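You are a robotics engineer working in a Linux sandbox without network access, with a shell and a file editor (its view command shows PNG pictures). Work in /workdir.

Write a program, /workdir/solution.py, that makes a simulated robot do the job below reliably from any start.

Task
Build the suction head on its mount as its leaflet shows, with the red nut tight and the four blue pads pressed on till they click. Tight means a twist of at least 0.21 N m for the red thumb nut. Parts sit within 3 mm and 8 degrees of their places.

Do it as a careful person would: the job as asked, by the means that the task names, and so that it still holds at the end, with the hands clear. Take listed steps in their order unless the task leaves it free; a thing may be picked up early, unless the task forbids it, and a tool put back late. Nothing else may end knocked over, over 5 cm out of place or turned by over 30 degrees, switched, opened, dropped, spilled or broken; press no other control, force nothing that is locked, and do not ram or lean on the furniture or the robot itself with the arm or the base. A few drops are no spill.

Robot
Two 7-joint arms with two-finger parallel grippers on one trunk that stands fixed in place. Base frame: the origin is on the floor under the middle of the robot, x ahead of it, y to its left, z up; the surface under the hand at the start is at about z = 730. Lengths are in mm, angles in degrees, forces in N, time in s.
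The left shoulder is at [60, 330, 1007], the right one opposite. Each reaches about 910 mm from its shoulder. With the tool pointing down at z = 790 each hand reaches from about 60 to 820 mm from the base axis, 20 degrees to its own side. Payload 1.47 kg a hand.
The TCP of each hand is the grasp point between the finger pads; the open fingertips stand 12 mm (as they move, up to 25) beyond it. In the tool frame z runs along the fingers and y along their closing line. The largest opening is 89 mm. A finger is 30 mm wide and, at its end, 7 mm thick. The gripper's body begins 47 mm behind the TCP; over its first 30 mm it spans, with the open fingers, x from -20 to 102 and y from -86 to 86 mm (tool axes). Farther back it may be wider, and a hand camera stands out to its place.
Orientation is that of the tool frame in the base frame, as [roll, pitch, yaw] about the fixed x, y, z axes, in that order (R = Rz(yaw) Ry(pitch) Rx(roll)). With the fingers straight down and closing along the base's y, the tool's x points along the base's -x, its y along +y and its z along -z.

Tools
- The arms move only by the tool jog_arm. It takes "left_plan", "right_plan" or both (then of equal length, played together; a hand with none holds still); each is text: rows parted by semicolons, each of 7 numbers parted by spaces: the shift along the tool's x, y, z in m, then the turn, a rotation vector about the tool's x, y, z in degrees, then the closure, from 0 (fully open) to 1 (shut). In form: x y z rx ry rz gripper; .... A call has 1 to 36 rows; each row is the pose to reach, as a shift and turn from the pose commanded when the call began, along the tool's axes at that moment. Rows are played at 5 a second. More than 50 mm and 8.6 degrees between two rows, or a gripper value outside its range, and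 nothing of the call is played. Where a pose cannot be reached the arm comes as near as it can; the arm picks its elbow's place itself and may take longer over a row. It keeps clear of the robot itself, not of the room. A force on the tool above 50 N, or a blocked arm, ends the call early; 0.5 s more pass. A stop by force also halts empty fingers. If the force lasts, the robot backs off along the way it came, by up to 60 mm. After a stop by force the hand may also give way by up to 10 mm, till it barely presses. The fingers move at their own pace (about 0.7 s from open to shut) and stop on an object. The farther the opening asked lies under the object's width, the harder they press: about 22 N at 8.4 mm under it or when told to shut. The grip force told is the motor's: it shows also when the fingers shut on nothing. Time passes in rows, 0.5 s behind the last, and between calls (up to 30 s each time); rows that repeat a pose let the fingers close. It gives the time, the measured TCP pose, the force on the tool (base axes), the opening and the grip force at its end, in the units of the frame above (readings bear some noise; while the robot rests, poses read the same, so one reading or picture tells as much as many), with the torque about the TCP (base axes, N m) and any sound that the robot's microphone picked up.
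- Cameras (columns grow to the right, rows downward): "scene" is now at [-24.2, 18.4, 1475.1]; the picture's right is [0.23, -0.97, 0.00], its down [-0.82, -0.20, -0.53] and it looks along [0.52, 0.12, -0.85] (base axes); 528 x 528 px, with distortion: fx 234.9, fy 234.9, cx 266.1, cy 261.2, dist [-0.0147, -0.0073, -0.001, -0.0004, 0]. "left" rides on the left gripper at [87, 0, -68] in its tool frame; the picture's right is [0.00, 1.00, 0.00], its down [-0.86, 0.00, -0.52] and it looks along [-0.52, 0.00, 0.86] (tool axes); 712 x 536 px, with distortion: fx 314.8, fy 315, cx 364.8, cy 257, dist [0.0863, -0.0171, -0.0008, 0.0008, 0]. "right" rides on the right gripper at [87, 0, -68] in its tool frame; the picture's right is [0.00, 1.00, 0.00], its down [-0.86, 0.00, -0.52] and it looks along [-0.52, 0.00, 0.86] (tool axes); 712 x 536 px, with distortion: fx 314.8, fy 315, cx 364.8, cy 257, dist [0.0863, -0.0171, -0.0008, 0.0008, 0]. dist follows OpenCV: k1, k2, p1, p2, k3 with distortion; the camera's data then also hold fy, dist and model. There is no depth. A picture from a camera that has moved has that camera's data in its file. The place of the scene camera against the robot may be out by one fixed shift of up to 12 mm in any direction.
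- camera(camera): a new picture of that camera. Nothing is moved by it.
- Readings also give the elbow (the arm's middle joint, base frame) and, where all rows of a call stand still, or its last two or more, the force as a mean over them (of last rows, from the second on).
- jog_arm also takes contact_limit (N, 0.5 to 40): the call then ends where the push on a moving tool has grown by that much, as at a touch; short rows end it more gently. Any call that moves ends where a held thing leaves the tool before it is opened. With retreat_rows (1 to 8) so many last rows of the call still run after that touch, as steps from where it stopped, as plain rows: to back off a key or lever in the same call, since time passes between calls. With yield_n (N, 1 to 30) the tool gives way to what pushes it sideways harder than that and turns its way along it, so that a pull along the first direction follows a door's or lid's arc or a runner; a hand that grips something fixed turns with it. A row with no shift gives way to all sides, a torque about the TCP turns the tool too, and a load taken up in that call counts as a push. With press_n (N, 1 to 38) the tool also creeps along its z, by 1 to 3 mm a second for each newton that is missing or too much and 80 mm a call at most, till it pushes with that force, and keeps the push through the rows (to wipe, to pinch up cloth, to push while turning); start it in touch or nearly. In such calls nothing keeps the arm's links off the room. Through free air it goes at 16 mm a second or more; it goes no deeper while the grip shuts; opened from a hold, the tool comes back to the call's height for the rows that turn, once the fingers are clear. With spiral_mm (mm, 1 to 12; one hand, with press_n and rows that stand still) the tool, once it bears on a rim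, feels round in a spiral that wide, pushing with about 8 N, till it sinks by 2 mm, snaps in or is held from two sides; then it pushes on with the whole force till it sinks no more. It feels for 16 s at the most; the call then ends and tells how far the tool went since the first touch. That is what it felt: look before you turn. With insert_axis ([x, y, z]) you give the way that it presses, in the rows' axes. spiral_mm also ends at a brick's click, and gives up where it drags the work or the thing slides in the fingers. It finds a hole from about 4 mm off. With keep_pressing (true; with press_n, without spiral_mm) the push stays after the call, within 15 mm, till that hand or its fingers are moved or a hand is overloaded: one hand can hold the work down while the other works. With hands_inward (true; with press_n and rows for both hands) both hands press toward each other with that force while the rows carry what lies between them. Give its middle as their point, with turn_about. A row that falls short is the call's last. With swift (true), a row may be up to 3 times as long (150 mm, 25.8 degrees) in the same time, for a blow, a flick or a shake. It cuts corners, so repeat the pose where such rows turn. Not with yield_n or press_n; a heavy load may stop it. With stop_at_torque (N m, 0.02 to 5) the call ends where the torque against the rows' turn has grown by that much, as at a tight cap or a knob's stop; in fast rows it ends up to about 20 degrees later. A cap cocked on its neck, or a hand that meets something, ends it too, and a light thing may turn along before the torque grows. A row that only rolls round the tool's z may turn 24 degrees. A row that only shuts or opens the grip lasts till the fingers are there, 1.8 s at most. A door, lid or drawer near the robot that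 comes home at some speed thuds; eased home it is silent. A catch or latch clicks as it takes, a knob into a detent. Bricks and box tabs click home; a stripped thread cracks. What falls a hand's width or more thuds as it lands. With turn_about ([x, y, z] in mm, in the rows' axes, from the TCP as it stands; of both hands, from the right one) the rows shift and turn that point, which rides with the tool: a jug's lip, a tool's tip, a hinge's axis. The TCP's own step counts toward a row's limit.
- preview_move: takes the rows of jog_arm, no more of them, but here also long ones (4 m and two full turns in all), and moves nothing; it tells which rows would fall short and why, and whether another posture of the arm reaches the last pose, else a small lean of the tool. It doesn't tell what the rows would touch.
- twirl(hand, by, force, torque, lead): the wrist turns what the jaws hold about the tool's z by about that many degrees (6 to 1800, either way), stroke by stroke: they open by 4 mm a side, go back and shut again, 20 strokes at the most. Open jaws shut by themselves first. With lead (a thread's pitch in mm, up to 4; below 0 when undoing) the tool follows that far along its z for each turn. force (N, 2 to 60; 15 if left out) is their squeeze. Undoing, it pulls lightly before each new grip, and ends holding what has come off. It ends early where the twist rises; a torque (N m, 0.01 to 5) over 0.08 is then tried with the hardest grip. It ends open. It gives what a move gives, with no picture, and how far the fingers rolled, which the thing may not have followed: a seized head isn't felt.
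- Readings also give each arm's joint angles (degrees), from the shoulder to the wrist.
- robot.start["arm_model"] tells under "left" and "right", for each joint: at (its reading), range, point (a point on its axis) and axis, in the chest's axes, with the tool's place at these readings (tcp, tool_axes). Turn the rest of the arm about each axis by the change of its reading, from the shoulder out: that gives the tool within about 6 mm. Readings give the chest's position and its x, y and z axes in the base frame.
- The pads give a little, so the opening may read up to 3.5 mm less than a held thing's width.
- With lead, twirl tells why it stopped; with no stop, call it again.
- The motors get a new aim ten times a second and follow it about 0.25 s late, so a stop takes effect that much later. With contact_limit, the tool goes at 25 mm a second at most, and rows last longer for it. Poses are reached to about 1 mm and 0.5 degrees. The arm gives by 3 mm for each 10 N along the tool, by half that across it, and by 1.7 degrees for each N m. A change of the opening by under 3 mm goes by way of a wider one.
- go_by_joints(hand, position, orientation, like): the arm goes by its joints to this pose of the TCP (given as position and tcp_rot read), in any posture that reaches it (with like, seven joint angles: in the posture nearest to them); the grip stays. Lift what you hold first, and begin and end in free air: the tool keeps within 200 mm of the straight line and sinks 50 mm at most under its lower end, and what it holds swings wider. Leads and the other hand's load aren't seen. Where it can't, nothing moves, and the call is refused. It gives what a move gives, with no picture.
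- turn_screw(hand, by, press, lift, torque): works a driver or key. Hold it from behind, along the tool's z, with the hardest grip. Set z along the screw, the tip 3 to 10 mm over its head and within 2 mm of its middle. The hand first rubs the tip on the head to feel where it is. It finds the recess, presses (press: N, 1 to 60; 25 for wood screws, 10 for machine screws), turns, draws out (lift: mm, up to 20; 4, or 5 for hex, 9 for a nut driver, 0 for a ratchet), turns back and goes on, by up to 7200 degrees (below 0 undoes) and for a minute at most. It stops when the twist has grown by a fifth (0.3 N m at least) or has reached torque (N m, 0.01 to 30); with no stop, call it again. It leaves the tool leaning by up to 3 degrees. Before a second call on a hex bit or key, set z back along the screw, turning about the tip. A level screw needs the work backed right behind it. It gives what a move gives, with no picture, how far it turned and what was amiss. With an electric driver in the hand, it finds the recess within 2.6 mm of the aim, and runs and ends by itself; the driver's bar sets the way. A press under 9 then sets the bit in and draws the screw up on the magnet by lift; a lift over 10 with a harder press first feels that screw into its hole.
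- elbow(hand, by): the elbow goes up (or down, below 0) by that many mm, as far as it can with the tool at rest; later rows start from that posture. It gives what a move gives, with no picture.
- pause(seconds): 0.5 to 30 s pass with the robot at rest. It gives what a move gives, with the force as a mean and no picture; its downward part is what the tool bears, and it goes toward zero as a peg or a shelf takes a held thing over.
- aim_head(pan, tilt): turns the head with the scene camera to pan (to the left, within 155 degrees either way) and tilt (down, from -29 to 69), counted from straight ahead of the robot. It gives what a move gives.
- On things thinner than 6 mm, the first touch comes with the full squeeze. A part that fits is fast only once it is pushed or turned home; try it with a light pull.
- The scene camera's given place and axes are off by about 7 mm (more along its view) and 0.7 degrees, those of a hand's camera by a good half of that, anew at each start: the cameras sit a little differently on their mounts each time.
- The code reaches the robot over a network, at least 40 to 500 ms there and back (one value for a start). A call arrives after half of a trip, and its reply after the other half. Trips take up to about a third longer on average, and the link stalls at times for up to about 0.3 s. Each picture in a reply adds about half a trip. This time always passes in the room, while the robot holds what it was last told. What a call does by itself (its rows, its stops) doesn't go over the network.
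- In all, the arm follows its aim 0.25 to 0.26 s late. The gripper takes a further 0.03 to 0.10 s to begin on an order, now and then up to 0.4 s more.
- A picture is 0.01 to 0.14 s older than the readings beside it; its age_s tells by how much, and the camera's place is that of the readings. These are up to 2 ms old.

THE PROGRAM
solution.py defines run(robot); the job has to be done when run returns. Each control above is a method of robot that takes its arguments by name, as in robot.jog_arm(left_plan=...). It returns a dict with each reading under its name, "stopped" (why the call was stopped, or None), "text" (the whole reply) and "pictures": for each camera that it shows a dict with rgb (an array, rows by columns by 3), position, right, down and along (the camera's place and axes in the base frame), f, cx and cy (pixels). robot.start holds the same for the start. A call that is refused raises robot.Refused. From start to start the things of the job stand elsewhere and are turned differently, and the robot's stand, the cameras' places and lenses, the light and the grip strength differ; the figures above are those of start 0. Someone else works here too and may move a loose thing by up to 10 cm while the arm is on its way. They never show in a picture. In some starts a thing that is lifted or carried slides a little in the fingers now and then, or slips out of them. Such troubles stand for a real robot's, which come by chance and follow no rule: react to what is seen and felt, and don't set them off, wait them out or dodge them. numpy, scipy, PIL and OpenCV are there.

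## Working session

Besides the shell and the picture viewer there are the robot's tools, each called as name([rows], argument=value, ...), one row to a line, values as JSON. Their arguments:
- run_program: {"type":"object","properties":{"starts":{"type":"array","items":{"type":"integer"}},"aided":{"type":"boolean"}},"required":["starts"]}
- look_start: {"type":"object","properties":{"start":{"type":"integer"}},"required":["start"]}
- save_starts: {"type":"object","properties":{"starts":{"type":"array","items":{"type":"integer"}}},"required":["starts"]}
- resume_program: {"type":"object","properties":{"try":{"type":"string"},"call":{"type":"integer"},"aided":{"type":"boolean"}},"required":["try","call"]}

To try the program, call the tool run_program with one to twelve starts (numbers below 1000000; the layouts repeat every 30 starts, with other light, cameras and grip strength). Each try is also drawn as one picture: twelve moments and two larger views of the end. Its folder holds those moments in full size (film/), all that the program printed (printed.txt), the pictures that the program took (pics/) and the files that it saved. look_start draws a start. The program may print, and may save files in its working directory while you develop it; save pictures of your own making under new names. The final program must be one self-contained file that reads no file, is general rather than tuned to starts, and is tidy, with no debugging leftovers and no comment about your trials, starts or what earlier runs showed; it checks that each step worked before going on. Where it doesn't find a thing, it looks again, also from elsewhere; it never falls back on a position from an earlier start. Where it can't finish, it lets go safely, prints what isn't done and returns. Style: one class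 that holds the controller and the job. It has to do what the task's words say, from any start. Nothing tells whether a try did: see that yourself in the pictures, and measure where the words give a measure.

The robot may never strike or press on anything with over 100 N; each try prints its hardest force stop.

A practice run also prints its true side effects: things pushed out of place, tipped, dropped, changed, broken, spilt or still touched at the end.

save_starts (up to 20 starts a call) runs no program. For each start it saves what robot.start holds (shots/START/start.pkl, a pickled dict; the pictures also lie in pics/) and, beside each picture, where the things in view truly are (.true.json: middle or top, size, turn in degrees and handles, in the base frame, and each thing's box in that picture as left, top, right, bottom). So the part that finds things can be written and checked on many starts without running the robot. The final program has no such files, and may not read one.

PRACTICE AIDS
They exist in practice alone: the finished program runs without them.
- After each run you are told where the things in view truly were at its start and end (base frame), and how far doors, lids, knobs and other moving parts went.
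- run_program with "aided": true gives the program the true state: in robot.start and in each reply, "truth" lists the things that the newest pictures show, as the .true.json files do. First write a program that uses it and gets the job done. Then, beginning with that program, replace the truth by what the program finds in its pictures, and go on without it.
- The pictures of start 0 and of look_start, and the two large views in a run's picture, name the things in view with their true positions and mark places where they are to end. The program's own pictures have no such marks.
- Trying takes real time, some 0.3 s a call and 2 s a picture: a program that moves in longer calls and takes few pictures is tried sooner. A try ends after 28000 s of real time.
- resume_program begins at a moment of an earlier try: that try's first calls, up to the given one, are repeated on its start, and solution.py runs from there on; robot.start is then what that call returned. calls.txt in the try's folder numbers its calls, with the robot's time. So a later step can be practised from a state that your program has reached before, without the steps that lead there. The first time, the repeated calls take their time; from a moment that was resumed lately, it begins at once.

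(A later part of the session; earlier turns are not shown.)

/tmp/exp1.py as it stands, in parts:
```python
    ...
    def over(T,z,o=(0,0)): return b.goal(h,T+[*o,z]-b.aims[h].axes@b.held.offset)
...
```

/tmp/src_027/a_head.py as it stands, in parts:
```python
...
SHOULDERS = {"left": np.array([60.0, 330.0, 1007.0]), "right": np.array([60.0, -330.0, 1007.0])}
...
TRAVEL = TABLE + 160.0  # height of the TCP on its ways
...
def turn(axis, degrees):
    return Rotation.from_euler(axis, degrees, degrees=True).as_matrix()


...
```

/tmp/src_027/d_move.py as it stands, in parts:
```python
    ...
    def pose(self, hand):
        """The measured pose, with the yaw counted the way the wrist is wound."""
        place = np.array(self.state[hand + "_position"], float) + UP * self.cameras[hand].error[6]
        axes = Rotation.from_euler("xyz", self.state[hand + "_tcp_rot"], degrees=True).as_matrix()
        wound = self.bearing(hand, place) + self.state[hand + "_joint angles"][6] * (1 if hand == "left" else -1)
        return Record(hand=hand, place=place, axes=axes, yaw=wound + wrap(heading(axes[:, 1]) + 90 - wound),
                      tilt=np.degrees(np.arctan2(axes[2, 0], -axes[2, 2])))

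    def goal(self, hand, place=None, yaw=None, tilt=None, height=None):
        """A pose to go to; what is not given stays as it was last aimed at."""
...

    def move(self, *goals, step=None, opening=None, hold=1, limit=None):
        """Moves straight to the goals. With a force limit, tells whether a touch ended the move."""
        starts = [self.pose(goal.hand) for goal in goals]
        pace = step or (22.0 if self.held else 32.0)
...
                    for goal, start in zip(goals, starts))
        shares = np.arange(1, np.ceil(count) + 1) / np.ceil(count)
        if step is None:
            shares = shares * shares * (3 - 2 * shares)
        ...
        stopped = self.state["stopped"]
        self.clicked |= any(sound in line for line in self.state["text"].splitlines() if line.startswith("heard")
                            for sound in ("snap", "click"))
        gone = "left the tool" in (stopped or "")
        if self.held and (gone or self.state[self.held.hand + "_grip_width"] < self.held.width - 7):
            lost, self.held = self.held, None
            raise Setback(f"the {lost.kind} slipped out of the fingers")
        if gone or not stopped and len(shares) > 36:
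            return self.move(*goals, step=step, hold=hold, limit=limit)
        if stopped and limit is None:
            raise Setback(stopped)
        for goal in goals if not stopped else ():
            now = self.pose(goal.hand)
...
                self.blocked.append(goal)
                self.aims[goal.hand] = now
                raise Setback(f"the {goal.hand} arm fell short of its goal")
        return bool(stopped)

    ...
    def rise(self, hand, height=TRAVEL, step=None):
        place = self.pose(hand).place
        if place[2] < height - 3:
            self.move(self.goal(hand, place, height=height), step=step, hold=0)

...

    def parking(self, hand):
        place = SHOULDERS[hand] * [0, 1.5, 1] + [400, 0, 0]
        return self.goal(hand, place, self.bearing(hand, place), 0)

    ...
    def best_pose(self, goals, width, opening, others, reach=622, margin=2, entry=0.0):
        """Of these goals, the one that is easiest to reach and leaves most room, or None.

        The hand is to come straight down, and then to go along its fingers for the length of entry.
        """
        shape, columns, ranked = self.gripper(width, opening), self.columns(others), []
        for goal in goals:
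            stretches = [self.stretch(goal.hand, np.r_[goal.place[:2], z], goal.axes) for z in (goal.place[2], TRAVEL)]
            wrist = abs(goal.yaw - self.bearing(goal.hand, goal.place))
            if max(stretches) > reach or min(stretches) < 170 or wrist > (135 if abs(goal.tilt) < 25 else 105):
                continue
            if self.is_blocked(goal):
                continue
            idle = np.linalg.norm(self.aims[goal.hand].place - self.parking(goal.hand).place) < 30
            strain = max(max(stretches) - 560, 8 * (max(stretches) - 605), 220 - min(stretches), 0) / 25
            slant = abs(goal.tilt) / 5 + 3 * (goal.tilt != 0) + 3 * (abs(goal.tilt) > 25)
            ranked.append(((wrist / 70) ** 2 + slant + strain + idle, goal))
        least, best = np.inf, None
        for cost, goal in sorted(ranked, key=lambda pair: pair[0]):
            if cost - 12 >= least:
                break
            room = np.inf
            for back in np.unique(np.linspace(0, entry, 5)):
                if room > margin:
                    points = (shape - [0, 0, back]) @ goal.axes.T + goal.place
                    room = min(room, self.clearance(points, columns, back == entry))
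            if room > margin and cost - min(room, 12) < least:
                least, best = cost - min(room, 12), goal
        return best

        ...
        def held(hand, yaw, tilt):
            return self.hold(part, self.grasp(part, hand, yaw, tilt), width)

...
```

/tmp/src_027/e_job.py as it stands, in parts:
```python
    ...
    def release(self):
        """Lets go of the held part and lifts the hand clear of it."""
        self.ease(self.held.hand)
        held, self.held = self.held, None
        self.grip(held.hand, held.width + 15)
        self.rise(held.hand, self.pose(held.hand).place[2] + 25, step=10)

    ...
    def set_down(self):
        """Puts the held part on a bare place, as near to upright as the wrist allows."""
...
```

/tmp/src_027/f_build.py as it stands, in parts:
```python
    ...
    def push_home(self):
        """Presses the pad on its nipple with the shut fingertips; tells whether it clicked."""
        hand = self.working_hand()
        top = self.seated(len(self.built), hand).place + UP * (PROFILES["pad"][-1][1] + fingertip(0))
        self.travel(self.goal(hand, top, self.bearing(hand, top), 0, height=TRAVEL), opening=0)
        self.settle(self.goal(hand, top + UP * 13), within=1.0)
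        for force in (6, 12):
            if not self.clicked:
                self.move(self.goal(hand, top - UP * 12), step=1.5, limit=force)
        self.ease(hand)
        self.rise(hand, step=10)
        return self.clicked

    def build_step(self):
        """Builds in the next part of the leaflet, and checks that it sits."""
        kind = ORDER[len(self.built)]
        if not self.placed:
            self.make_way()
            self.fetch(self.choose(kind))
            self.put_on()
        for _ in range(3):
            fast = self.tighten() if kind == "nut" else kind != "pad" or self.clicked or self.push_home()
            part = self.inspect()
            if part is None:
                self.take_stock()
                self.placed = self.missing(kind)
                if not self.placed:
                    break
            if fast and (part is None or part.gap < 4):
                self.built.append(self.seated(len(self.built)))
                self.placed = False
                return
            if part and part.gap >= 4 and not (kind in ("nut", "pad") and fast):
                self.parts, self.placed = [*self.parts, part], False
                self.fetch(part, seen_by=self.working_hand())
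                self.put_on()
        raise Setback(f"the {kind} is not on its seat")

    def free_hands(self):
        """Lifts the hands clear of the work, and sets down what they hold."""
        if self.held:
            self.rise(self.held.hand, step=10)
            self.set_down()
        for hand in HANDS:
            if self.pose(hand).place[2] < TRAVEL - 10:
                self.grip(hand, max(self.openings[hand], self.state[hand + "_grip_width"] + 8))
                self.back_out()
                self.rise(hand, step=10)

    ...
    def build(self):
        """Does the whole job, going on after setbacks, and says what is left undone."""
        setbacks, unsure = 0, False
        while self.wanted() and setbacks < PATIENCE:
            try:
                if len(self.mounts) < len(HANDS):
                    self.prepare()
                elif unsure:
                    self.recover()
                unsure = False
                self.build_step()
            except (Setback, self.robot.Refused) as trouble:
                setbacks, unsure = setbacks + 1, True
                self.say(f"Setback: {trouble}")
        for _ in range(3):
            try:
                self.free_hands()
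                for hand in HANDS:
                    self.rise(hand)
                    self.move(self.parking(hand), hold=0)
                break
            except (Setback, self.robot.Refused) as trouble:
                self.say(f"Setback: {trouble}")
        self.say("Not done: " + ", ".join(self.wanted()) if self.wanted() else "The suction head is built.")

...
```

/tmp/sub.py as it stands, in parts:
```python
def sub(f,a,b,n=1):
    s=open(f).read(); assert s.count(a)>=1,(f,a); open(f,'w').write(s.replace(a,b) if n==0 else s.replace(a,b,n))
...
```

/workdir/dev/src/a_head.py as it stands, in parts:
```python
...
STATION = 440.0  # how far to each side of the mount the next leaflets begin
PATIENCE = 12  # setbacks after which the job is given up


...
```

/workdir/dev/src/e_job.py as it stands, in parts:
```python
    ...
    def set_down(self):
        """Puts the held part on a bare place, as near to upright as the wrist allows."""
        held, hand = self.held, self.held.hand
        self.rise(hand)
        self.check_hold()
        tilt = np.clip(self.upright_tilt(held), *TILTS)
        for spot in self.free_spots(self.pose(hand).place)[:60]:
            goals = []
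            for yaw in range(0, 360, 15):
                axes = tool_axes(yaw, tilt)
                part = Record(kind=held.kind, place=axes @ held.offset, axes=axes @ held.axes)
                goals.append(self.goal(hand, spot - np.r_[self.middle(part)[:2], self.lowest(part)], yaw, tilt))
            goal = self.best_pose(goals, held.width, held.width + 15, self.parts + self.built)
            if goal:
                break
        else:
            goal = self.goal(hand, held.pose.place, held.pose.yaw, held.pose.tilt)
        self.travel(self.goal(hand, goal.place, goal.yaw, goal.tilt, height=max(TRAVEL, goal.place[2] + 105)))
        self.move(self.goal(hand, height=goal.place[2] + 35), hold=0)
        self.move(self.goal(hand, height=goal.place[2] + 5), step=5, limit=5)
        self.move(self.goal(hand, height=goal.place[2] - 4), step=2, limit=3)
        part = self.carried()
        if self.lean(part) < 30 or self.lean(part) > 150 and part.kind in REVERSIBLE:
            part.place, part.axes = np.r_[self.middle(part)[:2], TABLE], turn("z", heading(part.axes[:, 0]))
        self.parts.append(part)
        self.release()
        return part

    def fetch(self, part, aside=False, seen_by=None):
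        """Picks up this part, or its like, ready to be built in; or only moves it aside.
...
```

View /workdir/runs/029_start312/film.png

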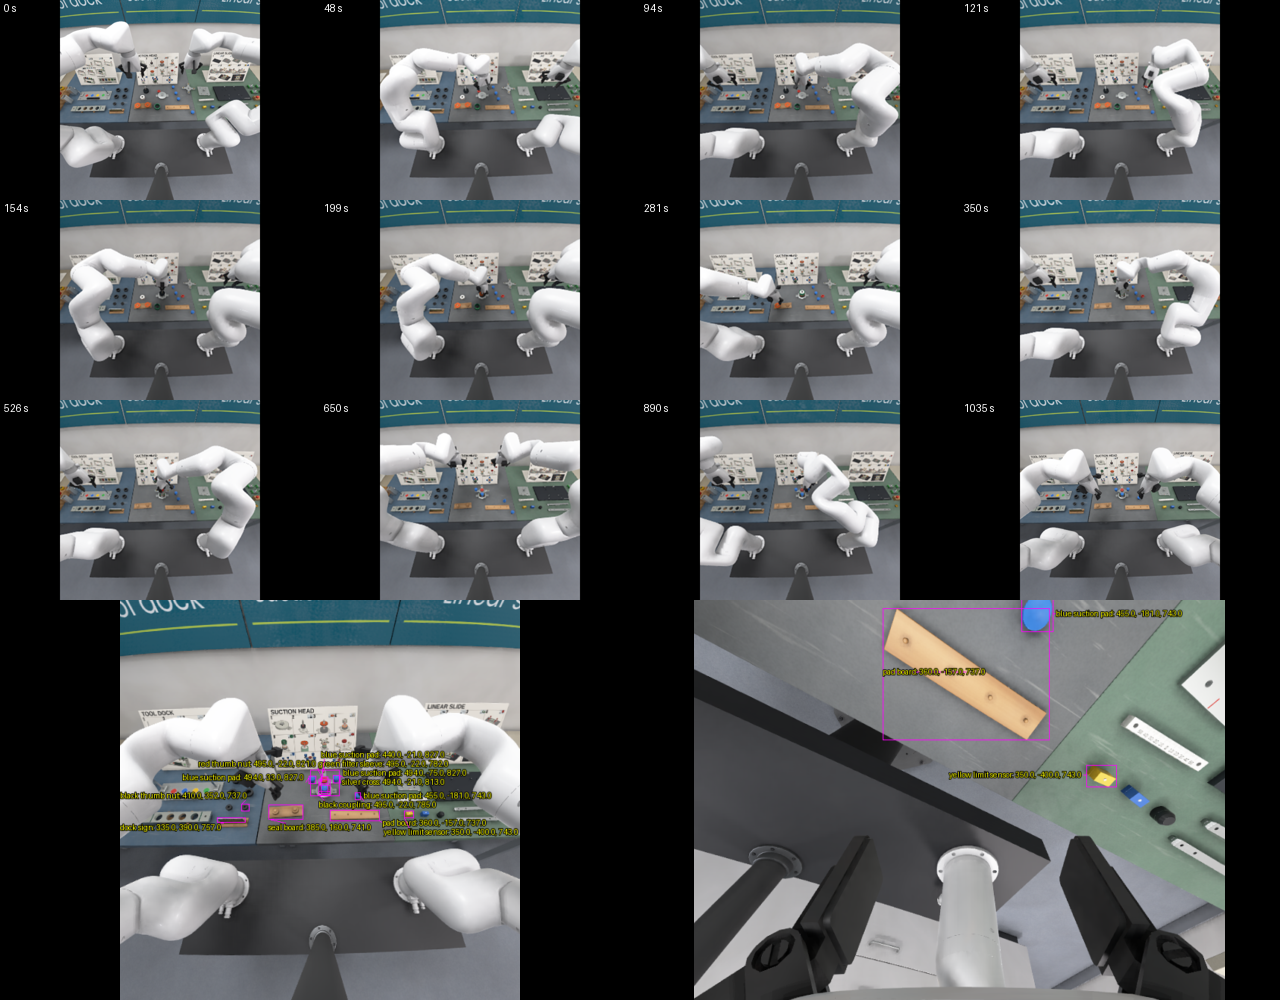

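```bash
cd /workdir; grep -c 'at its end\|would meet\|is stretched' runs/02[2-8]*/log.txt | grep -v ':0'; grep -H 'joint 1, 7\|would meet\|is stretched' runs/02[2-8]*/log.txt | cut -c6-175,225-330 | head -24; grep -B8 -A3 'fell short' runs/022_start190/log.txt | cut -c1-200 | head -40
```

```text
runs/022_start190/log.txt:15
runs/022_start209/log.txt:2
runs/026_start289/log.txt:1
runs/028_start312/log.txt:12
runs/028_start321/log.txt:1
022_start190/log.txt:231 jog l t467.8 at [546.1, -20.1, 846.5] err [1.1 1.7 0.3] y134 t0 j7 175.5 F [-0.3, 0.2, -0.5] w 47.2 lim6 left hand out of reach, approached as fats end (1 is at the shoulder); short by 2.0 mm and 7.0 degree
022_start190/log.txt:232 jog l t468.9 at [545.8, -17.6, 847.0] err [-0.3  2.5  0.5] y134 t0 j7 175.5 F [-0.1, 0.6, 0.3] w 55.2 left hand out of reach, approached as far ad (1 is at the shoulder); short by 3.0 mm and 8.0 degrees)
022_start190/log.txt:233 jog l t470.2 at [545.7, -16.6, 847.3] err [-0.1  1.   0.3] y134 t0 j7 175.8 F [-0.9, 0.0, -0.8] w 63.3 left hand out of reach, approached as far nd (1 is at the shoulder); short by 2.0 mm and 4.0 degrees)
022_start190/log.txt:234 jog l t471.6 at [545.8, -15.6, 847.1] err [ 0.1  1.  -0.2] y134 t0 j7 176.2 F [-0.5, -0.2, -0.4] w 71.4 left hand out of reach, approached as farend (1 is at the shoulder); short by 2.0 mm and 4.0 degrees)
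022_start190/log.txt:235 jog l t472.5 at [545.9, -14.4, 848.0] err [0.1 1.2 0.9] y134 t0 j7 175.8 F [-0.4, -0.3, 0.6] w 79.1 left hand out of reach, approached as far as (1 is at the shoulder); short by 1.0 mm and 4.0 degrees)
022_start190/log.txt:236 jog l t473.4 at [545.7, -12.8, 848.7] err [-0.2  1.6  0.7] y134 t0 j7 175.7 F [0.0, 0.1, 0.1] w 87.3 left hand out of reach, approached as far as (1 is at the shoulder); short by 1.0 mm and 4.0 degrees)
022_start190/log.txt:237 jog l t474.3 at [546.5, -12.0, 848.8] err [0.8 0.8 0.1] y134 t0 j7 175.7 F [-0.6, 0.4, -0.2] w 87.3 left hand out of reach, approached as far as (1 is at the shoulder); short by 1.0 mm and 4.0 degrees)
022_start190/log.txt:238 jog l t475.2 at [546.3, -11.1, 848.3] err [-0.2  0.9 -0.5] y134 t0 j7 175.2 F [-0.3, 0.4, -0.1] w 87.3 left hand out of reach, approached as far nd (1 is at the shoulder); short by 1.0 mm and 4.0 degrees)
022_start190/log.txt:239 jog l t476.1 at [546.2, -10.4, 848.6] err [-0.1  0.7  0.3] y134 t0 j7 175.2 F [0.2, -0.5, 0.0] w 87.3 left hand out of reach, approached as far ad (1 is at the shoulder); short by 1.0 mm and 4.0 degrees)
022_start190/log.txt:240 jog l t476.9 at [546.0, -9.0, 849.7] err [-0.2  1.4  1.1] y134 t0 j7 175.8 F [-0.3, -0.4, 0.0] w 87.3 left hand out of reach, approached as far ad (1 is at the shoulder); short by 1.0 mm and 4.0 degrees)
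022_start190/log.txt:241 jog l t477.8 at [546.3, -8.3, 849.6] err [ 0.3  0.7 -0.1] y134 t0 j7 175.8 F [0.2, -0.8, -0.3] w 87.3 left hand out of reach, approached as far ad (1 is at the shoulder); short by 1.0 mm and 3.0 degrees)
022_start190/log.txt:242 jog l t478.7 at [547.1, -7.2, 849.9] err [0.8 1.1 0.3] y134 t0 j7 175.9 F [-0.4, -0.1, 0.3] w 87.3 left hand out of reach, approached as far as t1 is at the shoulder); short by 1.0 mm and 3.0 degrees)
022_start190/log.txt:243 jog l t479.8 at [547.1, -6.0, 849.6] err [ 0.   1.2 -0.3] y134 t0 j7 175.2 F [-0.1, 0.2, 0.1] w 87.3 left hand out of reach, approached as far as (1 is at the shoulder); short by 1.0 mm and 3.0 degrees)
022_start190/log.txt:244 jog l t480.7 at [547.1, -5.4, 850.7] err [0.  0.6 1.1] y134 t0 j7 175.6 F [-0.4, 0.8, -1.0] w 87.3 left hand out of reach, approached as far as t1 is at the shoulder); short by 1.0 mm and 3.0 degrees)
022_start190/log.txt:245 jog l t481.6 at [547.1, -5.0, 850.9] err [0.  0.4 0.2] y134 t0 j7 175.5 F [0.4, -0.5, 0.9] w 87.3 left hand out of reach, approached as far as th is at the shoulder); short by 1.0 mm and 3.0 degrees)
022_start209/log.txt:200 jog r t542.6 at [486.7, 146.4, 900.2] err [-58.4  18.2 -19.6] y-75 t-16 j7 -9.0 F [0.1, 0.0, 0.4] w 28.4 right hand out of reach, approached as fetched; short by 4.0 mm and 5.0 degrees)
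022_start209/log.txt:201 jog r t544.2 at [488.2, 144.4, 901.1] err [-56.9  16.2 -18.7] y-75 t-16 j7 -6.8 F [-0.1, 0.9, 0.3] w 28.4 right hand out of reach, approached as tched; short by 3.0 mm and 3.0 degrees)
026_start289/log.txt:498 jog r t1248.2 at [333.8, -153.4, 760.8] err [ 0.7 -0.6  5.6] y-30 t60 j7 101.9 F [0.1, 0.4, 0.1] w 29.3 lim3 right hand out of reach, approached d meet the robot's body; short by 4.0 mm and 0.0 degrees)
028_start321/log.txt:299 jog l t706.3 at [331.6, 0.2, 809.3] err [ 1.  -0.2 16.2] y-15 t60 j7 80.5 F [-0.1, -0.2, -0.3] w 29.0 left hand out of reach, approached as far ahe robot's body; short by 7.0 mm and 0.0 degrees)
224 jog l t385.3 at [543.2, -21.9, 850.0] err [-1.8 -0.1  0.7] y-36 t0 j7 30.0 F [-0.4, -0.7, -0.7] w 46.9 lim6
225 jog l t386.4 at [545.8, -22.0, 847.7] err [ 0.8 -0.2 -0.1] y-36 t0 j7 30.3 F [0.1, 0.9, 0.2] w 46.9 lim6
226 jog l t387.5 at [545.8, -22.0, 847.8] err [ 0.8 -0.2  1.5] y-36 t0 j7 30.3 F [0.1, -0.1, 0.9] w 46.9 lim6
227 jog l t388.6 at [544.4, -21.9, 845.8] err [-0.6 -0.1 -0.5] y-36 t0 j7 30.0 F [0.9, -0.6, 1.0] w 46.9 lim6
228 jog l t389.7 at [544.6, -22.0, 846.7] err [-0.4 -0.2  0.4] y-36 t0 j7 30.0 F [-0.3, 0.2, 0.4] w 46.9 lim6
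229 twi l t453.8 at [544.9, -21.8, 843.2] err [-0.1  0.  -3.1] y-36 t0 j7 -154.4 F [-1.0, 0.2, 0.0] w 47.2 fingers rolled: 1090.0 strokes: 7
230 jog l t461.7 at [545.0, -21.1, 846.1] err [-0.   0.7 -0.1] y134 t0 j7 37.6 F [-0.2, -0.4, 0.4] w 47.2 lim6
231 jog l t467.8 at [546.1, -20.1, 846.5] err [1.1 1.7 0.3] y134 t0 j7 175.5 F [-0.3, 0.2, -0.5] w 47.2 lim6 left hand out of reach, approached as far as the arm can: row 27 (row 27: joint 1, 7 at its
## t468 step6 Setback: the left arm fell short of its goal
232 jog l t468.9 at [545.8, -17.6, 847.0] err [-0.3  2.5  0.5] y134 t0 j7 175.5 F [-0.1, 0.6, 0.3] w 55.2 left hand out of reach, approached as far as the arm can: row 2 (row 2: joint 1, 7 at its end 
## t469 step6 Setback: the left arm fell short of its goal
233 jog l t470.2 at [545.7, -16.6, 847.3] err [-0.1  1.   0.3] y134 t0 j7 175.8 F [-0.9, 0.0, -0.8] w 63.3 left hand out of reach, approached as far as the arm can: row 1 (row 1: joint 1, 7 at its end
## t470 step6 Setback: the left arm fell short of its goal
234 jog l t471.6 at [545.8, -15.6, 847.1] err [ 0.1  1.  -0.2] y134 t0 j7 176.2 F [-0.5, -0.2, -0.4] w 71.4 left hand out of reach, approached as far as the arm can: row 1 (row 1: joint 1, 7 at its en
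## t472 step6 Setback: the left arm fell short of its goal
235 jog l t472.5 at [545.9, -14.4, 848.0] err [0.1 1.2 0.9] y134 t0 j7 175.8 F [-0.4, -0.3, 0.6] w 79.1 left hand out of reach, approached as far as the arm can: row 1 (row 1: joint 1, 7 at its end (1
## t472 step6 Setback: the left arm fell short of its goal
236 jog l t473.4 at [545.7, -12.8, 848.7] err [-0.2  1.6  0.7] y134 t0 j7 175.7 F [0.0, 0.1, 0.1] w 87.3 left hand out of reach, approached as far as the arm can: row 1 (row 1: joint 1, 7 at its end (
## t473 step6 Setback: the left arm fell short of its goal
237 jog l t474.3 at [546.5, -12.0, 848.8] err [0.8 0.8 0.1] y134 t0 j7 175.7 F [-0.6, 0.4, -0.2] w 87.3 left hand out of reach, approached as far as the arm can: row 1 (row 1: joint 1, 7 at its end (1
## t474 step6 Setback: the left arm fell short of its goal
238 jog l t475.2 at [546.3, -11.1, 848.3] err [-0.2  0.9 -0.5] y134 t0 j7 175.2 F [-0.3, 0.4, -0.1] w 87.3 left hand out of reach, approached as far as the arm can: row 1 (row 1: joint 1, 7 at its end
## t475 step6 Setback: the left arm fell short of its goal
239 jog l t476.1 at [546.2, -10.4, 848.6] err [-0.1  0.7  0.3] y134 t0 j7 175.2 F [0.2, -0.5, 0.0] w 87.3 left hand out of reach, approached as far as the arm can: row 1 (row 1: joint 1, 7 at its end 
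## t476 step6 Setback: the left arm fell short of its goal
240 jog l t476.9 at [546.0, -9.0, 849.7] err [-0.2  1.4  1.1] y134 t0 j7 175.8 F [-0.3, -0.4, 0.0] w 87.3 left hand out of reach, approached as far as the arm can: row 1 (row 1: joint 1, 7 at its end 
## t477 step6 Setback: the left arm fell short of its goal
241 jog l t477.8 at [546.3, -8.3, 849.6] err [ 0.3  0.7 -0.1] y134 t0 j7 175.8 F [0.2, -0.8, -0.3] w 87.3 left hand out of reach, approached as far as the arm can: row 1 (row 1: joint 1, 7 at its end 
## t478 step6 Setback: the left arm fell short of its goal
242 jog l t478.7 at [547.1, -7.2, 849.9] err [0.8 1.1 0.3] y134 t0 j7 175.9 F [-0.4, -0.1, 0.3] w 87.3 left hand out of reach, approached as far as the arm can: row 1 (row 1: joint 1, 7 at its end (1 
## t479 step6 Setback: the left arm fell short of its goal
243 jog l t479.8 at [547.1, -6.0, 849.6] err [ 0.   1.2 -0.3] y134 t0 j7 175.2 F [-0.1, 0.2, 0.1] w 87.3 left hand out of reach, approached as far as the arm can: row 1 (row 1: joint 1, 7 at its end (
## t480 step6 Setback: the left arm fell short of its goal
244 jog l t480.7 at [547.1, -5.4, 850.7] err [0.  0.6 1.1] y134 t0 j7 175.6 F [-0.4, 0.8, -1.0] w 87.3 left hand out of reach, approached as far as the arm can: row 1 (row 1: joint 1, 7 at its end (1 
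## t481 step6 Setback: the left arm fell short of its goal
245 jog l t481.6 at [547.1, -5.0, 850.9] err [0.  0.4 0.2] y134 t0 j7 175.5 F [0.4, -0.5, 0.9] w 87.3 left hand out of reach, approached as far as the arm can: row 1 (row 1: joint 1, 7 at its end (1 i
## t482 step6 Setback: the left arm fell short of its goal
## t482 step6 Not done: nut, pad, pad, pad, pad
```

```bash
cd /workdir; grep -B9 'slipped out' runs/028_start312/log.txt | grep -v '^   seen' | cut -c1-250; for r in 302 314 318 322; do grep -B4 'slipped out' runs/028_start$r/log.txt | grep -v '^   seen' | cut -c1-220; done
```

```text
248 camera right
CONFIRM True pad [ 441.41 -175.55  730.25] yaw -0.0 lean 0.0 s0.98 -> pad [ 441.34 -175.89  730.  ] yaw 0.0 lean 0.0 s0.98 [([441.0, -175.0, 743.0], -94.0, 0)] 2
249 jog r t628.2 at [441.7, -176.1, 814.6] err [ 0.4 -0.2 -0.9] y20 t0 j7 2.5 F [-0.1, -0.4, -0.3] w 46.9 lim6
250 jog r t631.1 at [441.2, -175.9, 769.1] err [-0.1 -0.   0.6] y20 t0 j7 3.6 F [-0.3, -0.5, -0.2] w 46.9 lim6
251 jog r t632.2 at [441.5, -175.7, 765.6] err [0.2 0.2 0.1] y20 t0 j7 4.5 F [-1.0, -1.2, -0.1] w 46.9 lim6
252 jog r t633.7 at [441.4, -175.5, 765.8] err [-0.1  0.2  0.2] y20 t0 j7 4.6 F [-0.9, 0.6, -0.2] w 29.1
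253 jog r t635.3 at [441.8, -176.2, 815.2] err [ 0.5 -0.3 -0.3] y20 t0 j7 2.6 F [-0.6, -0.3, 0.0] w 22.1
254 jog r t636.4 at [443.0, -175.3, 824.7] err [  1.2   0.9 -65.1] y20 t0 j7 2.5 F [-0.2, 0.7, 2.8] w 0.0 stopped in row 2 (right hand): the held thing left the tool; the commanded pose is now the measured one
## t636 step9 Setback: the pad slipped out of the fingers
--
270 jog l t668.5 at [299.7, -279.9, 890.0] err [0.1 0.  0. ] y-70 t0 j7 8.0 F [-1.3, 0.4, -0.9] w 47.1
271 jog l t670.0 at [301.3, -281.6, 890.3] err [ 0.  -0.4  0.3] y-60 t0 j7 17.8 F [0.0, 0.4, 0.1] w 47.1
272 jog l t673.6 at [300.7, -281.3, 815.7] err [-0.6 -0.1 -0. ] y-60 t0 j7 18.7 F [-0.3, -0.4, 0.8] w 47.1 lim6
273 jog l t676.5 at [301.7, -281.4, 768.9] err [ 0.4 -0.2  0.2] y-60 t0 j7 19.6 F [-1.0, 0.1, 0.3] w 47.1 lim6
274 jog l t677.6 at [301.3, -280.5, 765.5] err [ 0.   0.7 -0.2] y-60 t0 j7 19.1 F [-0.2, -0.3, -0.8] w 47.1 lim6
275 jog l t679.1 at [301.3, -281.2, 765.2] err [ 0.  -0.7 -0.3] y-60 t0 j7 19.5 F [-0.2, 0.4, 0.3] w 29.4
276 jog l t680.9 at [300.7, -281.4, 816.5] err [-0.6 -0.2  0.8] y-60 t0 j7 18.5 F [1.0, 0.2, -0.4] w 29.4
277 jog l t682.4 at [300.5, -280.6, 889.5] err [-0.2  0.8 -0.5] y-60 t0 j7 17.2 F [0.6, 0.0, 0.3] w 29.4
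278 jog l t685.9 at [485.0, -33.7, 919.3] err [ -9.9 -11.8  -0.7] y-59 t-0 j7 -13.0 F [0.0, 0.9, -0.7] w 0.0 heard: thud stopped in row 15 (left hand): the held thing left the tool; the commanded pose is now the measured one
## t686 step9 Setback: the pad slipped out of the fingers
--
CONFIRM True pad [ 500.05 -181.32  730.  ] yaw 179.8 lean 0.0 s-1.00 -> pad [ 497.25 -180.84  730.  ] yaw 0.0 lean 0.0 s-1.00 [([497.0, -180.0, 743.0], 159.0, 0)] 2
326 jog r t783.3 at [496.3, -180.7, 816.0] err [-1.   0.1  0.5] y20 t0 j7 134.5 F [0.0, -0.3, 0.3] w 46.2 lim6
327 jog r t786.2 at [498.0, -180.7, 768.0] err [ 0.7  0.1 -0.5] y20 t0 j7 132.8 F [0.0, 0.8, 0.4] w 46.2 lim6
328 jog r t787.3 at [497.5, -180.3, 766.0] err [0.2 0.5 0.5] y20 t0 j7 132.4 F [-0.1, 0.1, -0.7] w 46.2 lim6
329 jog r t788.7 at [497.6, -180.1, 766.4] err [0.1 0.2 0.4] y20 t0 j7 132.6 F [0.1, -0.7, 1.1] w 28.6
330 jog r t790.4 at [496.7, -180.8, 815.4] err [-0.6  0.  -0.1] y20 t0 j7 134.7 F [-0.4, 0.1, 0.0] w 28.6
331 jog r t791.9 at [496.9, -180.6, 890.1] err [0.2 0.2 0.3] y20 t0 j7 138.6 F [0.1, -0.1, 0.0] w 28.6
332 jog r t794.2 at [494.2, -45.3, 915.0] err [ -0.7 -23.4  -4.8] y66 t0 j7 124.2 F [-0.5, 0.7, -0.2] w 0.0 heard: thud stopped in row 9 (right hand): the held thing left the tool; the commanded pose is now the measured one
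## t794 step9 Setback: the pad slipped out of the fingers
227 jog l t595.6 at [611.8, 144.3, 766.8] err [ 0.3 -0.3  0.2] y30 t0 j7 53.2 F [-0.2, 0.9, 0.2] w 29.9
228 jog l t597.3 at [611.8, 145.2, 815.6] err [ 0.1  0.5 -0.5] y30 t0 j7 52.4 F [0.2, 0.4, -0.4] w 29.9
229 jog l t598.8 at [611.3, 145.0, 891.3] err [-0.5 -0.2  1. ] y30 t0 j7 51.5 F [-0.3, -0.3, -0.8] w 29.9
230 jog l t601.0 at [540.8, 102.9, 908.9] err [ 45.9  24.5 -11.4] y-30 t0 j7 21.7 F [-0.9, -1.4, 0.7] w 0.0 heard: thud stopped in row 8 (left hand): the held thing left the tool; the commanded pose is now the measured o
## t601 step8 Setback: the pad slipped out of the fingers
216 jog l t586.2 at [377.9, -3.3, 765.3] err [0.1 0.3 0.2] y-50 t0 j7 5.2 F [0.6, -0.2, -0.4] w 28.9
217 jog l t588.2 at [377.6, -4.0, 815.9] err [ 0.  -0.4  0.4] y-50 t0 j7 1.4 F [-0.5, -0.1, 0.4] w 28.9
218 jog l t589.7 at [376.4, -4.0, 890.1] err [-1.2  0.   0.3] y-50 t0 j7 -1.3 F [-0.4, -0.1, 0.2] w 28.9
219 jog l t592.6 at [572.1, 116.3, 915.2] err [-22.9 -12.2  -4.6] y-19 t-0 j7 2.9 F [0.7, 0.8, 0.4] w 0.0 heard: thud stopped in row 11 (left hand): the held thing left the tool; the commanded pose is now the measured on
## t593 step8 Setback: the pad slipped out of the fingers
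197 jog l t437.6 at [395.1, 139.1, 758.6] err [1.  0.3 0.1] y-20 t0 j7 5.1 F [0.6, 0.9, -0.3] w 31.3
198 jog l t439.4 at [394.1, 139.2, 808.7] err [-0.7  0.2  0.3] y-20 t0 j7 10.3 F [0.3, -0.2, 0.1] w 31.3
199 jog l t441.0 at [394.3, 138.6, 890.3] err [ 0.2 -0.6  0.5] y-20 t0 j7 12.4 F [0.8, -0.3, -0.1] w 31.3
200 jog l t444.0 at [488.1, -61.4, 888.9] err [-6.8 10.5 -0.9] y-50 t-0 j7 -8.9 F [-0.2, -0.4, -0.5] w 0.1 heard: thud stopped in row 11 (left hand): the held thing left the tool; the commanded pose is now the measured o
## t444 step6 Setback: the nut slipped out of the fingers
260 jog r t693.1 at [628.7, -92.1, 765.2] err [-0.1  0.1  0.3] y150 t0 j7 -113.0 F [0.0, -0.1, 0.3] w 28.9
261 jog r t695.0 at [628.4, -91.9, 815.9] err [-0.3 -0.2  0.4] y150 t0 j7 -114.7 F [-0.1, -0.5, -1.3] w 28.9
262 jog r t696.5 at [629.0, -92.1, 890.5] err [ 0.6 -0.2  0.8] y150 t0 j7 -116.6 F [0.1, 0.0, 1.0] w 28.9
263 jog r t697.7 at [627.0, -89.7, 890.2] err [ 132.1 -117.8  -29.5] y58 t-0 j7 -115.4 F [-0.8, -0.3, 0.1] w 0.0 stopped in row 3 (right hand): the held thing left the tool; the commanded pose is now the measured one
## t698 step9 Setback: the pad slipped out of the fingers
```

```bash
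cd /workdir; for r in runs/0*/; do f=$r/log.txt; [ -f $f ] || f=$r/printed.txt; s=$(grep -h 'slipped out' $f | sed 's/.*the \([a-z]*\) slipped.*/\1/' | tr '\n' ' '); [ -n "$s" ] && echo "$(basename $r) $s"; done; ls -d runs/0* | cut -c6-8 | uniq -c | tr '\n' ';'; echo; grep -h 'left the tool' runs/0[01]*/log.txt runs/02[0-6]*/log.txt 2>/dev/null | cut -c1-130 | head -50
```

```text
017_start49 sleeve 
017_start65 pad 
022_start182 pad 
024_start220 coupling pad pad 
024_start226 pad 
024_start238 coupling 
025_start265 coupling sleeve 
026_start271 pad 
026_start282 seal 
027_start302 pad 
027_start308 pad 
027_start310 nut nut pad 
028_start302 pad 
028_start312 pad pad pad 
028_start314 pad 
028_start318 nut 
028_start322 pad 
      1 002;      1 004;      1 005;      1 006;      1 007;      1 008;      1 009;      1 010;      1 011;      1 012;     12 013;      1 014;      1 015;      1 016;      4 017;     12 021;     12 022;      1 023;      6 024;      6 025;      8 026;     12 027;     12 028;      1 029;
27 jog l t433.4 at [493.4, 80.1, 842.4] err [ -3.    0.3 -16.2] y-25 t0 j7 26.4 F [0.9, -2.5, 2.3] w 44.5 stopped in row 3 (left h
<run_path>.Setback: stopped in row 3 (left hand): the held thing left the tool; the commanded pose is now the measured one
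201 jog l t424.6 at [510.0, 141.9, 891.0] err [-0.4 -0.6  1. ] y-20 t0 j7 12.7 F [0.1, 0.2, -0.3] w 0.0 stopped in row 5 (left han
280 jog l t680.5 at [473.1, 65.3, 917.6] err [-21.7 -12.7  -2.7] y-29 t-0 j7 2.5 F [1.3, 0.9, 0.1] w 0.0 heard: thud stopped in ro
53 jog l t128.7 at [546.5, -20.7, 891.4] err [1.5 0.9 1.6] y-0 t0 j7 24.0 F [0.3, 0.5, 0.8] w 0.0 stopped in row 8 (left hand): th
353 jog l t845.2 at [644.2, 16.2, 889.2] err [ -0.5  -0.2 -40.6] y50 t-16 j7 62.1 F [0.0, 0.3, -0.8] w 0.0 stopped in row 1 (left 
## t845 step9 Setback: stopped in row 1 (left hand): the held thing left the tool; the commanded pose is now the measured one
394 jog r t924.2 at [595.3, -157.9, 892.1] err [ -0.3   0.  -37.9] y27 t-30 j7 -29.2 F [-0.6, 0.1, 0.8] w 0.0 stopped in row 1 (ri
## t924 step9 Setback: stopped in row 1 (right hand): the held thing left the tool; the commanded pose is now the measured one
42 jog r t96.5 at [267.7, -41.5, 895.6] err [ -0.1   1.1 -34.3] y49 t0 j7 -10.7 F [-0.8, 0.1, 0.7] w 0.0 stopped in row 2 (right h
## t96 step0 Setback: stopped in row 2 (right hand): the held thing left the tool; the commanded pose is now the measured one
160 jog r t366.5 at [677.3, -55.6, 811.8] err [-1.4 -0.4 -1.8] y20 t8 j7 -23.0 F [0.1, -0.7, 0.6] w 0.3 stopped in row 5 (right hagrep: runs/002_start1//printed.txt: No such file or directory
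```

```bash
cd /workdir; cat > /tmp/e4.py <<'EOF'
exec(open('/tmp/sub.py').read())
sub(H,'''PATIENCE = 12  # setbacks after which the job is given up
''','''POSTURE = [0.0, -35.0, 10.0, 140.0, 0.0, 75.0, 0.0]  # joint angles that leave an arm room every way
PATIENCE = 9  # setbacks in one step after which the job is given up
''')
sub(I,'''        self.placed = False ''','''        self.cramped = set()        # arms that have fallen short in their present posture
        self.placed = False ''')
sub(D,'''        wound = self.bearing(hand, place) + self.state[hand + "_joint angles"][6] * (1 if hand == "left" else -1)
''','''        joints = self.state[hand + "_joint angles"]
        wound = self.bearing(hand, place) + (joints[4] + joints[6]) * (1 if hand == "left" else -1)
''')
sub(D,"def move(self, *goals, step=None, opening=None, hold=1, limit=None):","def move(self, *goals, step=None, opening=None, hold=1, limit=None, strict=True):")
sub(D,"return self.move(*goals, step=step, hold=hold, limit=limit)","return self.move(*goals, step=step, hold=hold, limit=limit, strict=strict)")
sub(D,'''        for goal in goals if not stopped else ():
''','''        for goal in goals if strict and not stopped else ():
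''')
sub(D,'''                self.blocked.append(goal)
                self.aims[goal.hand] = now
''','''                self.blocked.append(goal)
                self.cramped.add(goal.hand)
                self.aims[goal.hand] = now
''')
sub(D,'''    def parking(self, hand):''','''    def unwind(self, hand):
        """Takes an arm back to its usual posture if it is cramped, or if its wrist is near to flipping over."""
        if self.state[hand + "_joint angles"][5] > 15 and (self.held or hand not in self.cramped):
            return
        now = self.pose(hand)
        bearing = np.clip(self.bearing(hand, now.place), -30, 30)
        home = self.goal(hand, SHOULDERS[hand] + 330 * turn("z", bearing)[:, 0], bearing, 0)
        self.move(self.goal(hand, now.place, height=max(now.place[2], TRAVEL + 70)), hold=0, strict=False)
        self.move(self.goal(hand, home.place, tilt=0), hold=0, strict=False)
        self.cramped.discard(hand)
        orientation = Rotation.from_matrix(home.axes).as_euler("xyz", degrees=True)
        self.state = self.robot.go_by_joints(hand=hand, position=home.place.tolist(), orientation=orientation.tolist(),
                                             like=POSTURE)
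        self.aims[hand] = self.pose(hand)

    def parking(self, hand):''')
sub(D,'''            strain = max(max(stretches) - 560, 8 * (max(stretches) - 605), 220 - min(stretches), 0) / 25
''','''            from_trunk = np.linalg.norm((goal.place - 247 * goal.axes[:, 2])[:2])
            strain = max(max(stretches) - 560, 8 * (max(stretches) - 605), 220 - min(stretches),
                         4 * (200 - from_trunk), 0) / 25
''')
sub(J,'''        self.parts.append(part)
        self.release()
        return part
''','''        self.parts.append(part)
        self.release()
        self.unwind(hand)
        return part
''')
sub(F,'''            self.rise(self.held.hand, step=10)
            self.set_down()
''','''            self.rise(self.held.hand, step=10)
            self.unwind(self.held.hand)
            self.set_down()
''')
sub(F,'''                self.rise(hand, step=10)

    def recover''','''                self.rise(hand, step=10)
            self.unwind(hand)

    def recover''')
sub(F,'''                self.build_step()
            except''','''                self.build_step()
                setbacks = 0
            except''')
EOF
python3 /tmp/e4.py; python3 dev/mk.py dev/run.py;  awk 'length>120{print substr(FILENAME,9,1)":"FNR":"$0}' dev/src/*.py; sed -n '/def free_hands/,$p' dev/src/f_build.py; sed -n '/def move/,/def ease/p' dev/src/d_move.py
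```

```text
1406 lines
    def free_hands(self):
        """Lifts the hands clear of the work, and sets down what they hold."""
        if self.held:
            self.rise(self.held.hand, step=10)
            self.unwind(self.held.hand)
            self.set_down()
        for hand in HANDS:
            if self.pose(hand).place[2] < TRAVEL - 10:
                self.grip(hand, max(self.openings[hand], self.state[hand + "_grip_width"] + 8))
                self.back_out()
                self.rise(hand, step=10)
            self.unwind(hand)

    def recover(self):
        """Finds out how things stand after a setback."""
        self.free_hands()
        if not (self.placed and self.inspect()):
            self.survey()
            self.clicked &= self.placed
            self.placed = self.missing(self.wanted()[0]) and (self.placed or self.inspect() is not None)

    def build(self):
        """Does the whole job, going on after setbacks, and says what is left undone."""
        setbacks, unsure = 0, False
        while self.wanted() and setbacks < PATIENCE:
            try:
                if len(self.mounts) < len(HANDS):
                    self.prepare()
                elif unsure:
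                    self.recover()
                unsure = False
                self.build_step()
                setbacks = 0
            except (Setback, self.robot.Refused) as trouble:
                setbacks, unsure = setbacks + 1, True
                self.say(f"Setback: {trouble}")
        for _ in range(3):
            try:
                self.free_hands()
                for hand in HANDS:
                    self.rise(hand)
                    self.move(self.parking(hand), hold=0)
                break
            except (Setback, self.robot.Refused) as trouble:
                self.say(f"Setback: {trouble}")
        self.say("Not done: " + ", ".join(self.wanted()) if self.wanted() else "The suction head is built.")

    @staticmethod
    def say(text):
        print(text)
    def move(self, *goals, step=None, opening=None, hold=1, limit=None, strict=True):
        """Moves straight to the goals. With a force limit, tells whether a touch ended the move."""
        starts = [self.pose(goal.hand) for goal in goals]
        pace = step or (22.0 if self.held else 32.0)
        count = max(max(np.linalg.norm(goal.place - start.place) / pace, angle_between(start, goal) / 5.6, 1)
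                    for goal, start in zip(goals, starts))
        shares = np.arange(1, np.ceil(count) + 1) / np.ceil(count)
        if step is None:
            shares = shares * shares * (3 - 2 * shares)
        rows = np.r_[shares, np.ones(hold)]
        arguments = {} if limit is None else {"contact_limit": limit}
        for goal, start in zip(goals, starts):
            self.openings[goal.hand] = self.openings[goal.hand] if opening is None else opening
            self.aims[goal.hand] = goal
            plan = []
            for share in rows[:36]:
                axes = tool_axes(start.yaw + share * (goal.yaw - start.yaw),
                                 start.tilt + share * (goal.tilt - start.tilt))
                plan.append([*start.axes.T @ (goal.place - start.place) * share / 1000,
                             *Rotation.from_matrix(start.axes.T @ axes).as_rotvec(degrees=True),
                             np.clip(1 - self.openings[goal.hand] / 89, 0, 1)])
            arguments[goal.hand + "_plan"] = "; ".join(" ".join(f"{value:.5f}" for value in row) for row in plan)
        self.state = self.robot.jog_arm(**arguments)
        stopped = self.state["stopped"]
        self.clicked |= any(sound in line for line in self.state["text"].splitlines() if line.startswith("heard")
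                            for sound in ("snap", "click"))
        gone = "left the tool" in (stopped or "")
        if self.held and (gone or self.state[self.held.hand + "_grip_width"] < self.held.width - 7):
            lost, self.held = self.held, None
            raise Setback(f"the {lost.kind} slipped out of the fingers")
        if gone or not stopped and len(shares) > 36:
            return self.move(*goals, step=step, hold=hold, limit=limit, strict=strict)
        if stopped and limit is None:
            raise Setback(stopped)
        for goal in goals if strict and not stopped else ():
            now = self.pose(goal.hand)
            if np.linalg.norm(now.place - goal.place) > 15 or angle_between(now, goal) > 4:
                self.blocked.append(goal)
                self.cramped.add(goal.hand)
                self.aims[goal.hand] = now
                raise Setback(f"the {goal.hand} arm fell short of its goal")
        return bool(stopped)

    def settle(self, goal, within=0.4, limit=6):
        """Comes down onto a pose in small steps, till the hand stands right over it."""
        for above in (3.0, 1.5, 0.0, 0.0, 0.0):
            if self.move(self.goal(goal.hand, goal.place + UP * above, goal.yaw, goal.tilt), step=5, limit=limit):
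                return False
            if np.linalg.norm((self.pose(goal.hand).place - goal.place)[:2]) < within:
                break
        return True

    def ease(self, hand):
```

```bash
cd /workdir; ls; ls dev dev/src; wc -l solution.py dev/src/*; ls runs | tail -20
```

```text
dev
pics
runs
shots
solution.py
start0
dev:
ba.py
base.py
data.pkl
data.py
dbg.py
drop.py
ev.py
evd.py
evs.py
feas.py
kin.py
layouts.py
mk.py
mont.py
near.py
offline.py
rect.py
run.py
rundbg.py
src
t_unwind.py

dev/src:
a_head.py
a_init.py
b_see.py
c_find.py
d_move.py
e_job.py
f_build.py
  1405 solution.py
    95 dev/src/a_head.py
    29 dev/src/a_init.py
   207 dev/src/b_see.py
   246 dev/src/c_find.py
   320 dev/src/d_move.py
   314 dev/src/e_job.py
   190 dev/src/f_build.py
  2806 total
027_start305
027_start306
027_start307
027_start308
027_start309
027_start310
027_start311
028_start302
028_start312
028_start313
028_start314
028_start315
028_start316
028_start317
028_start318
028_start319
028_start320
028_start321
028_start322
029_start312
```

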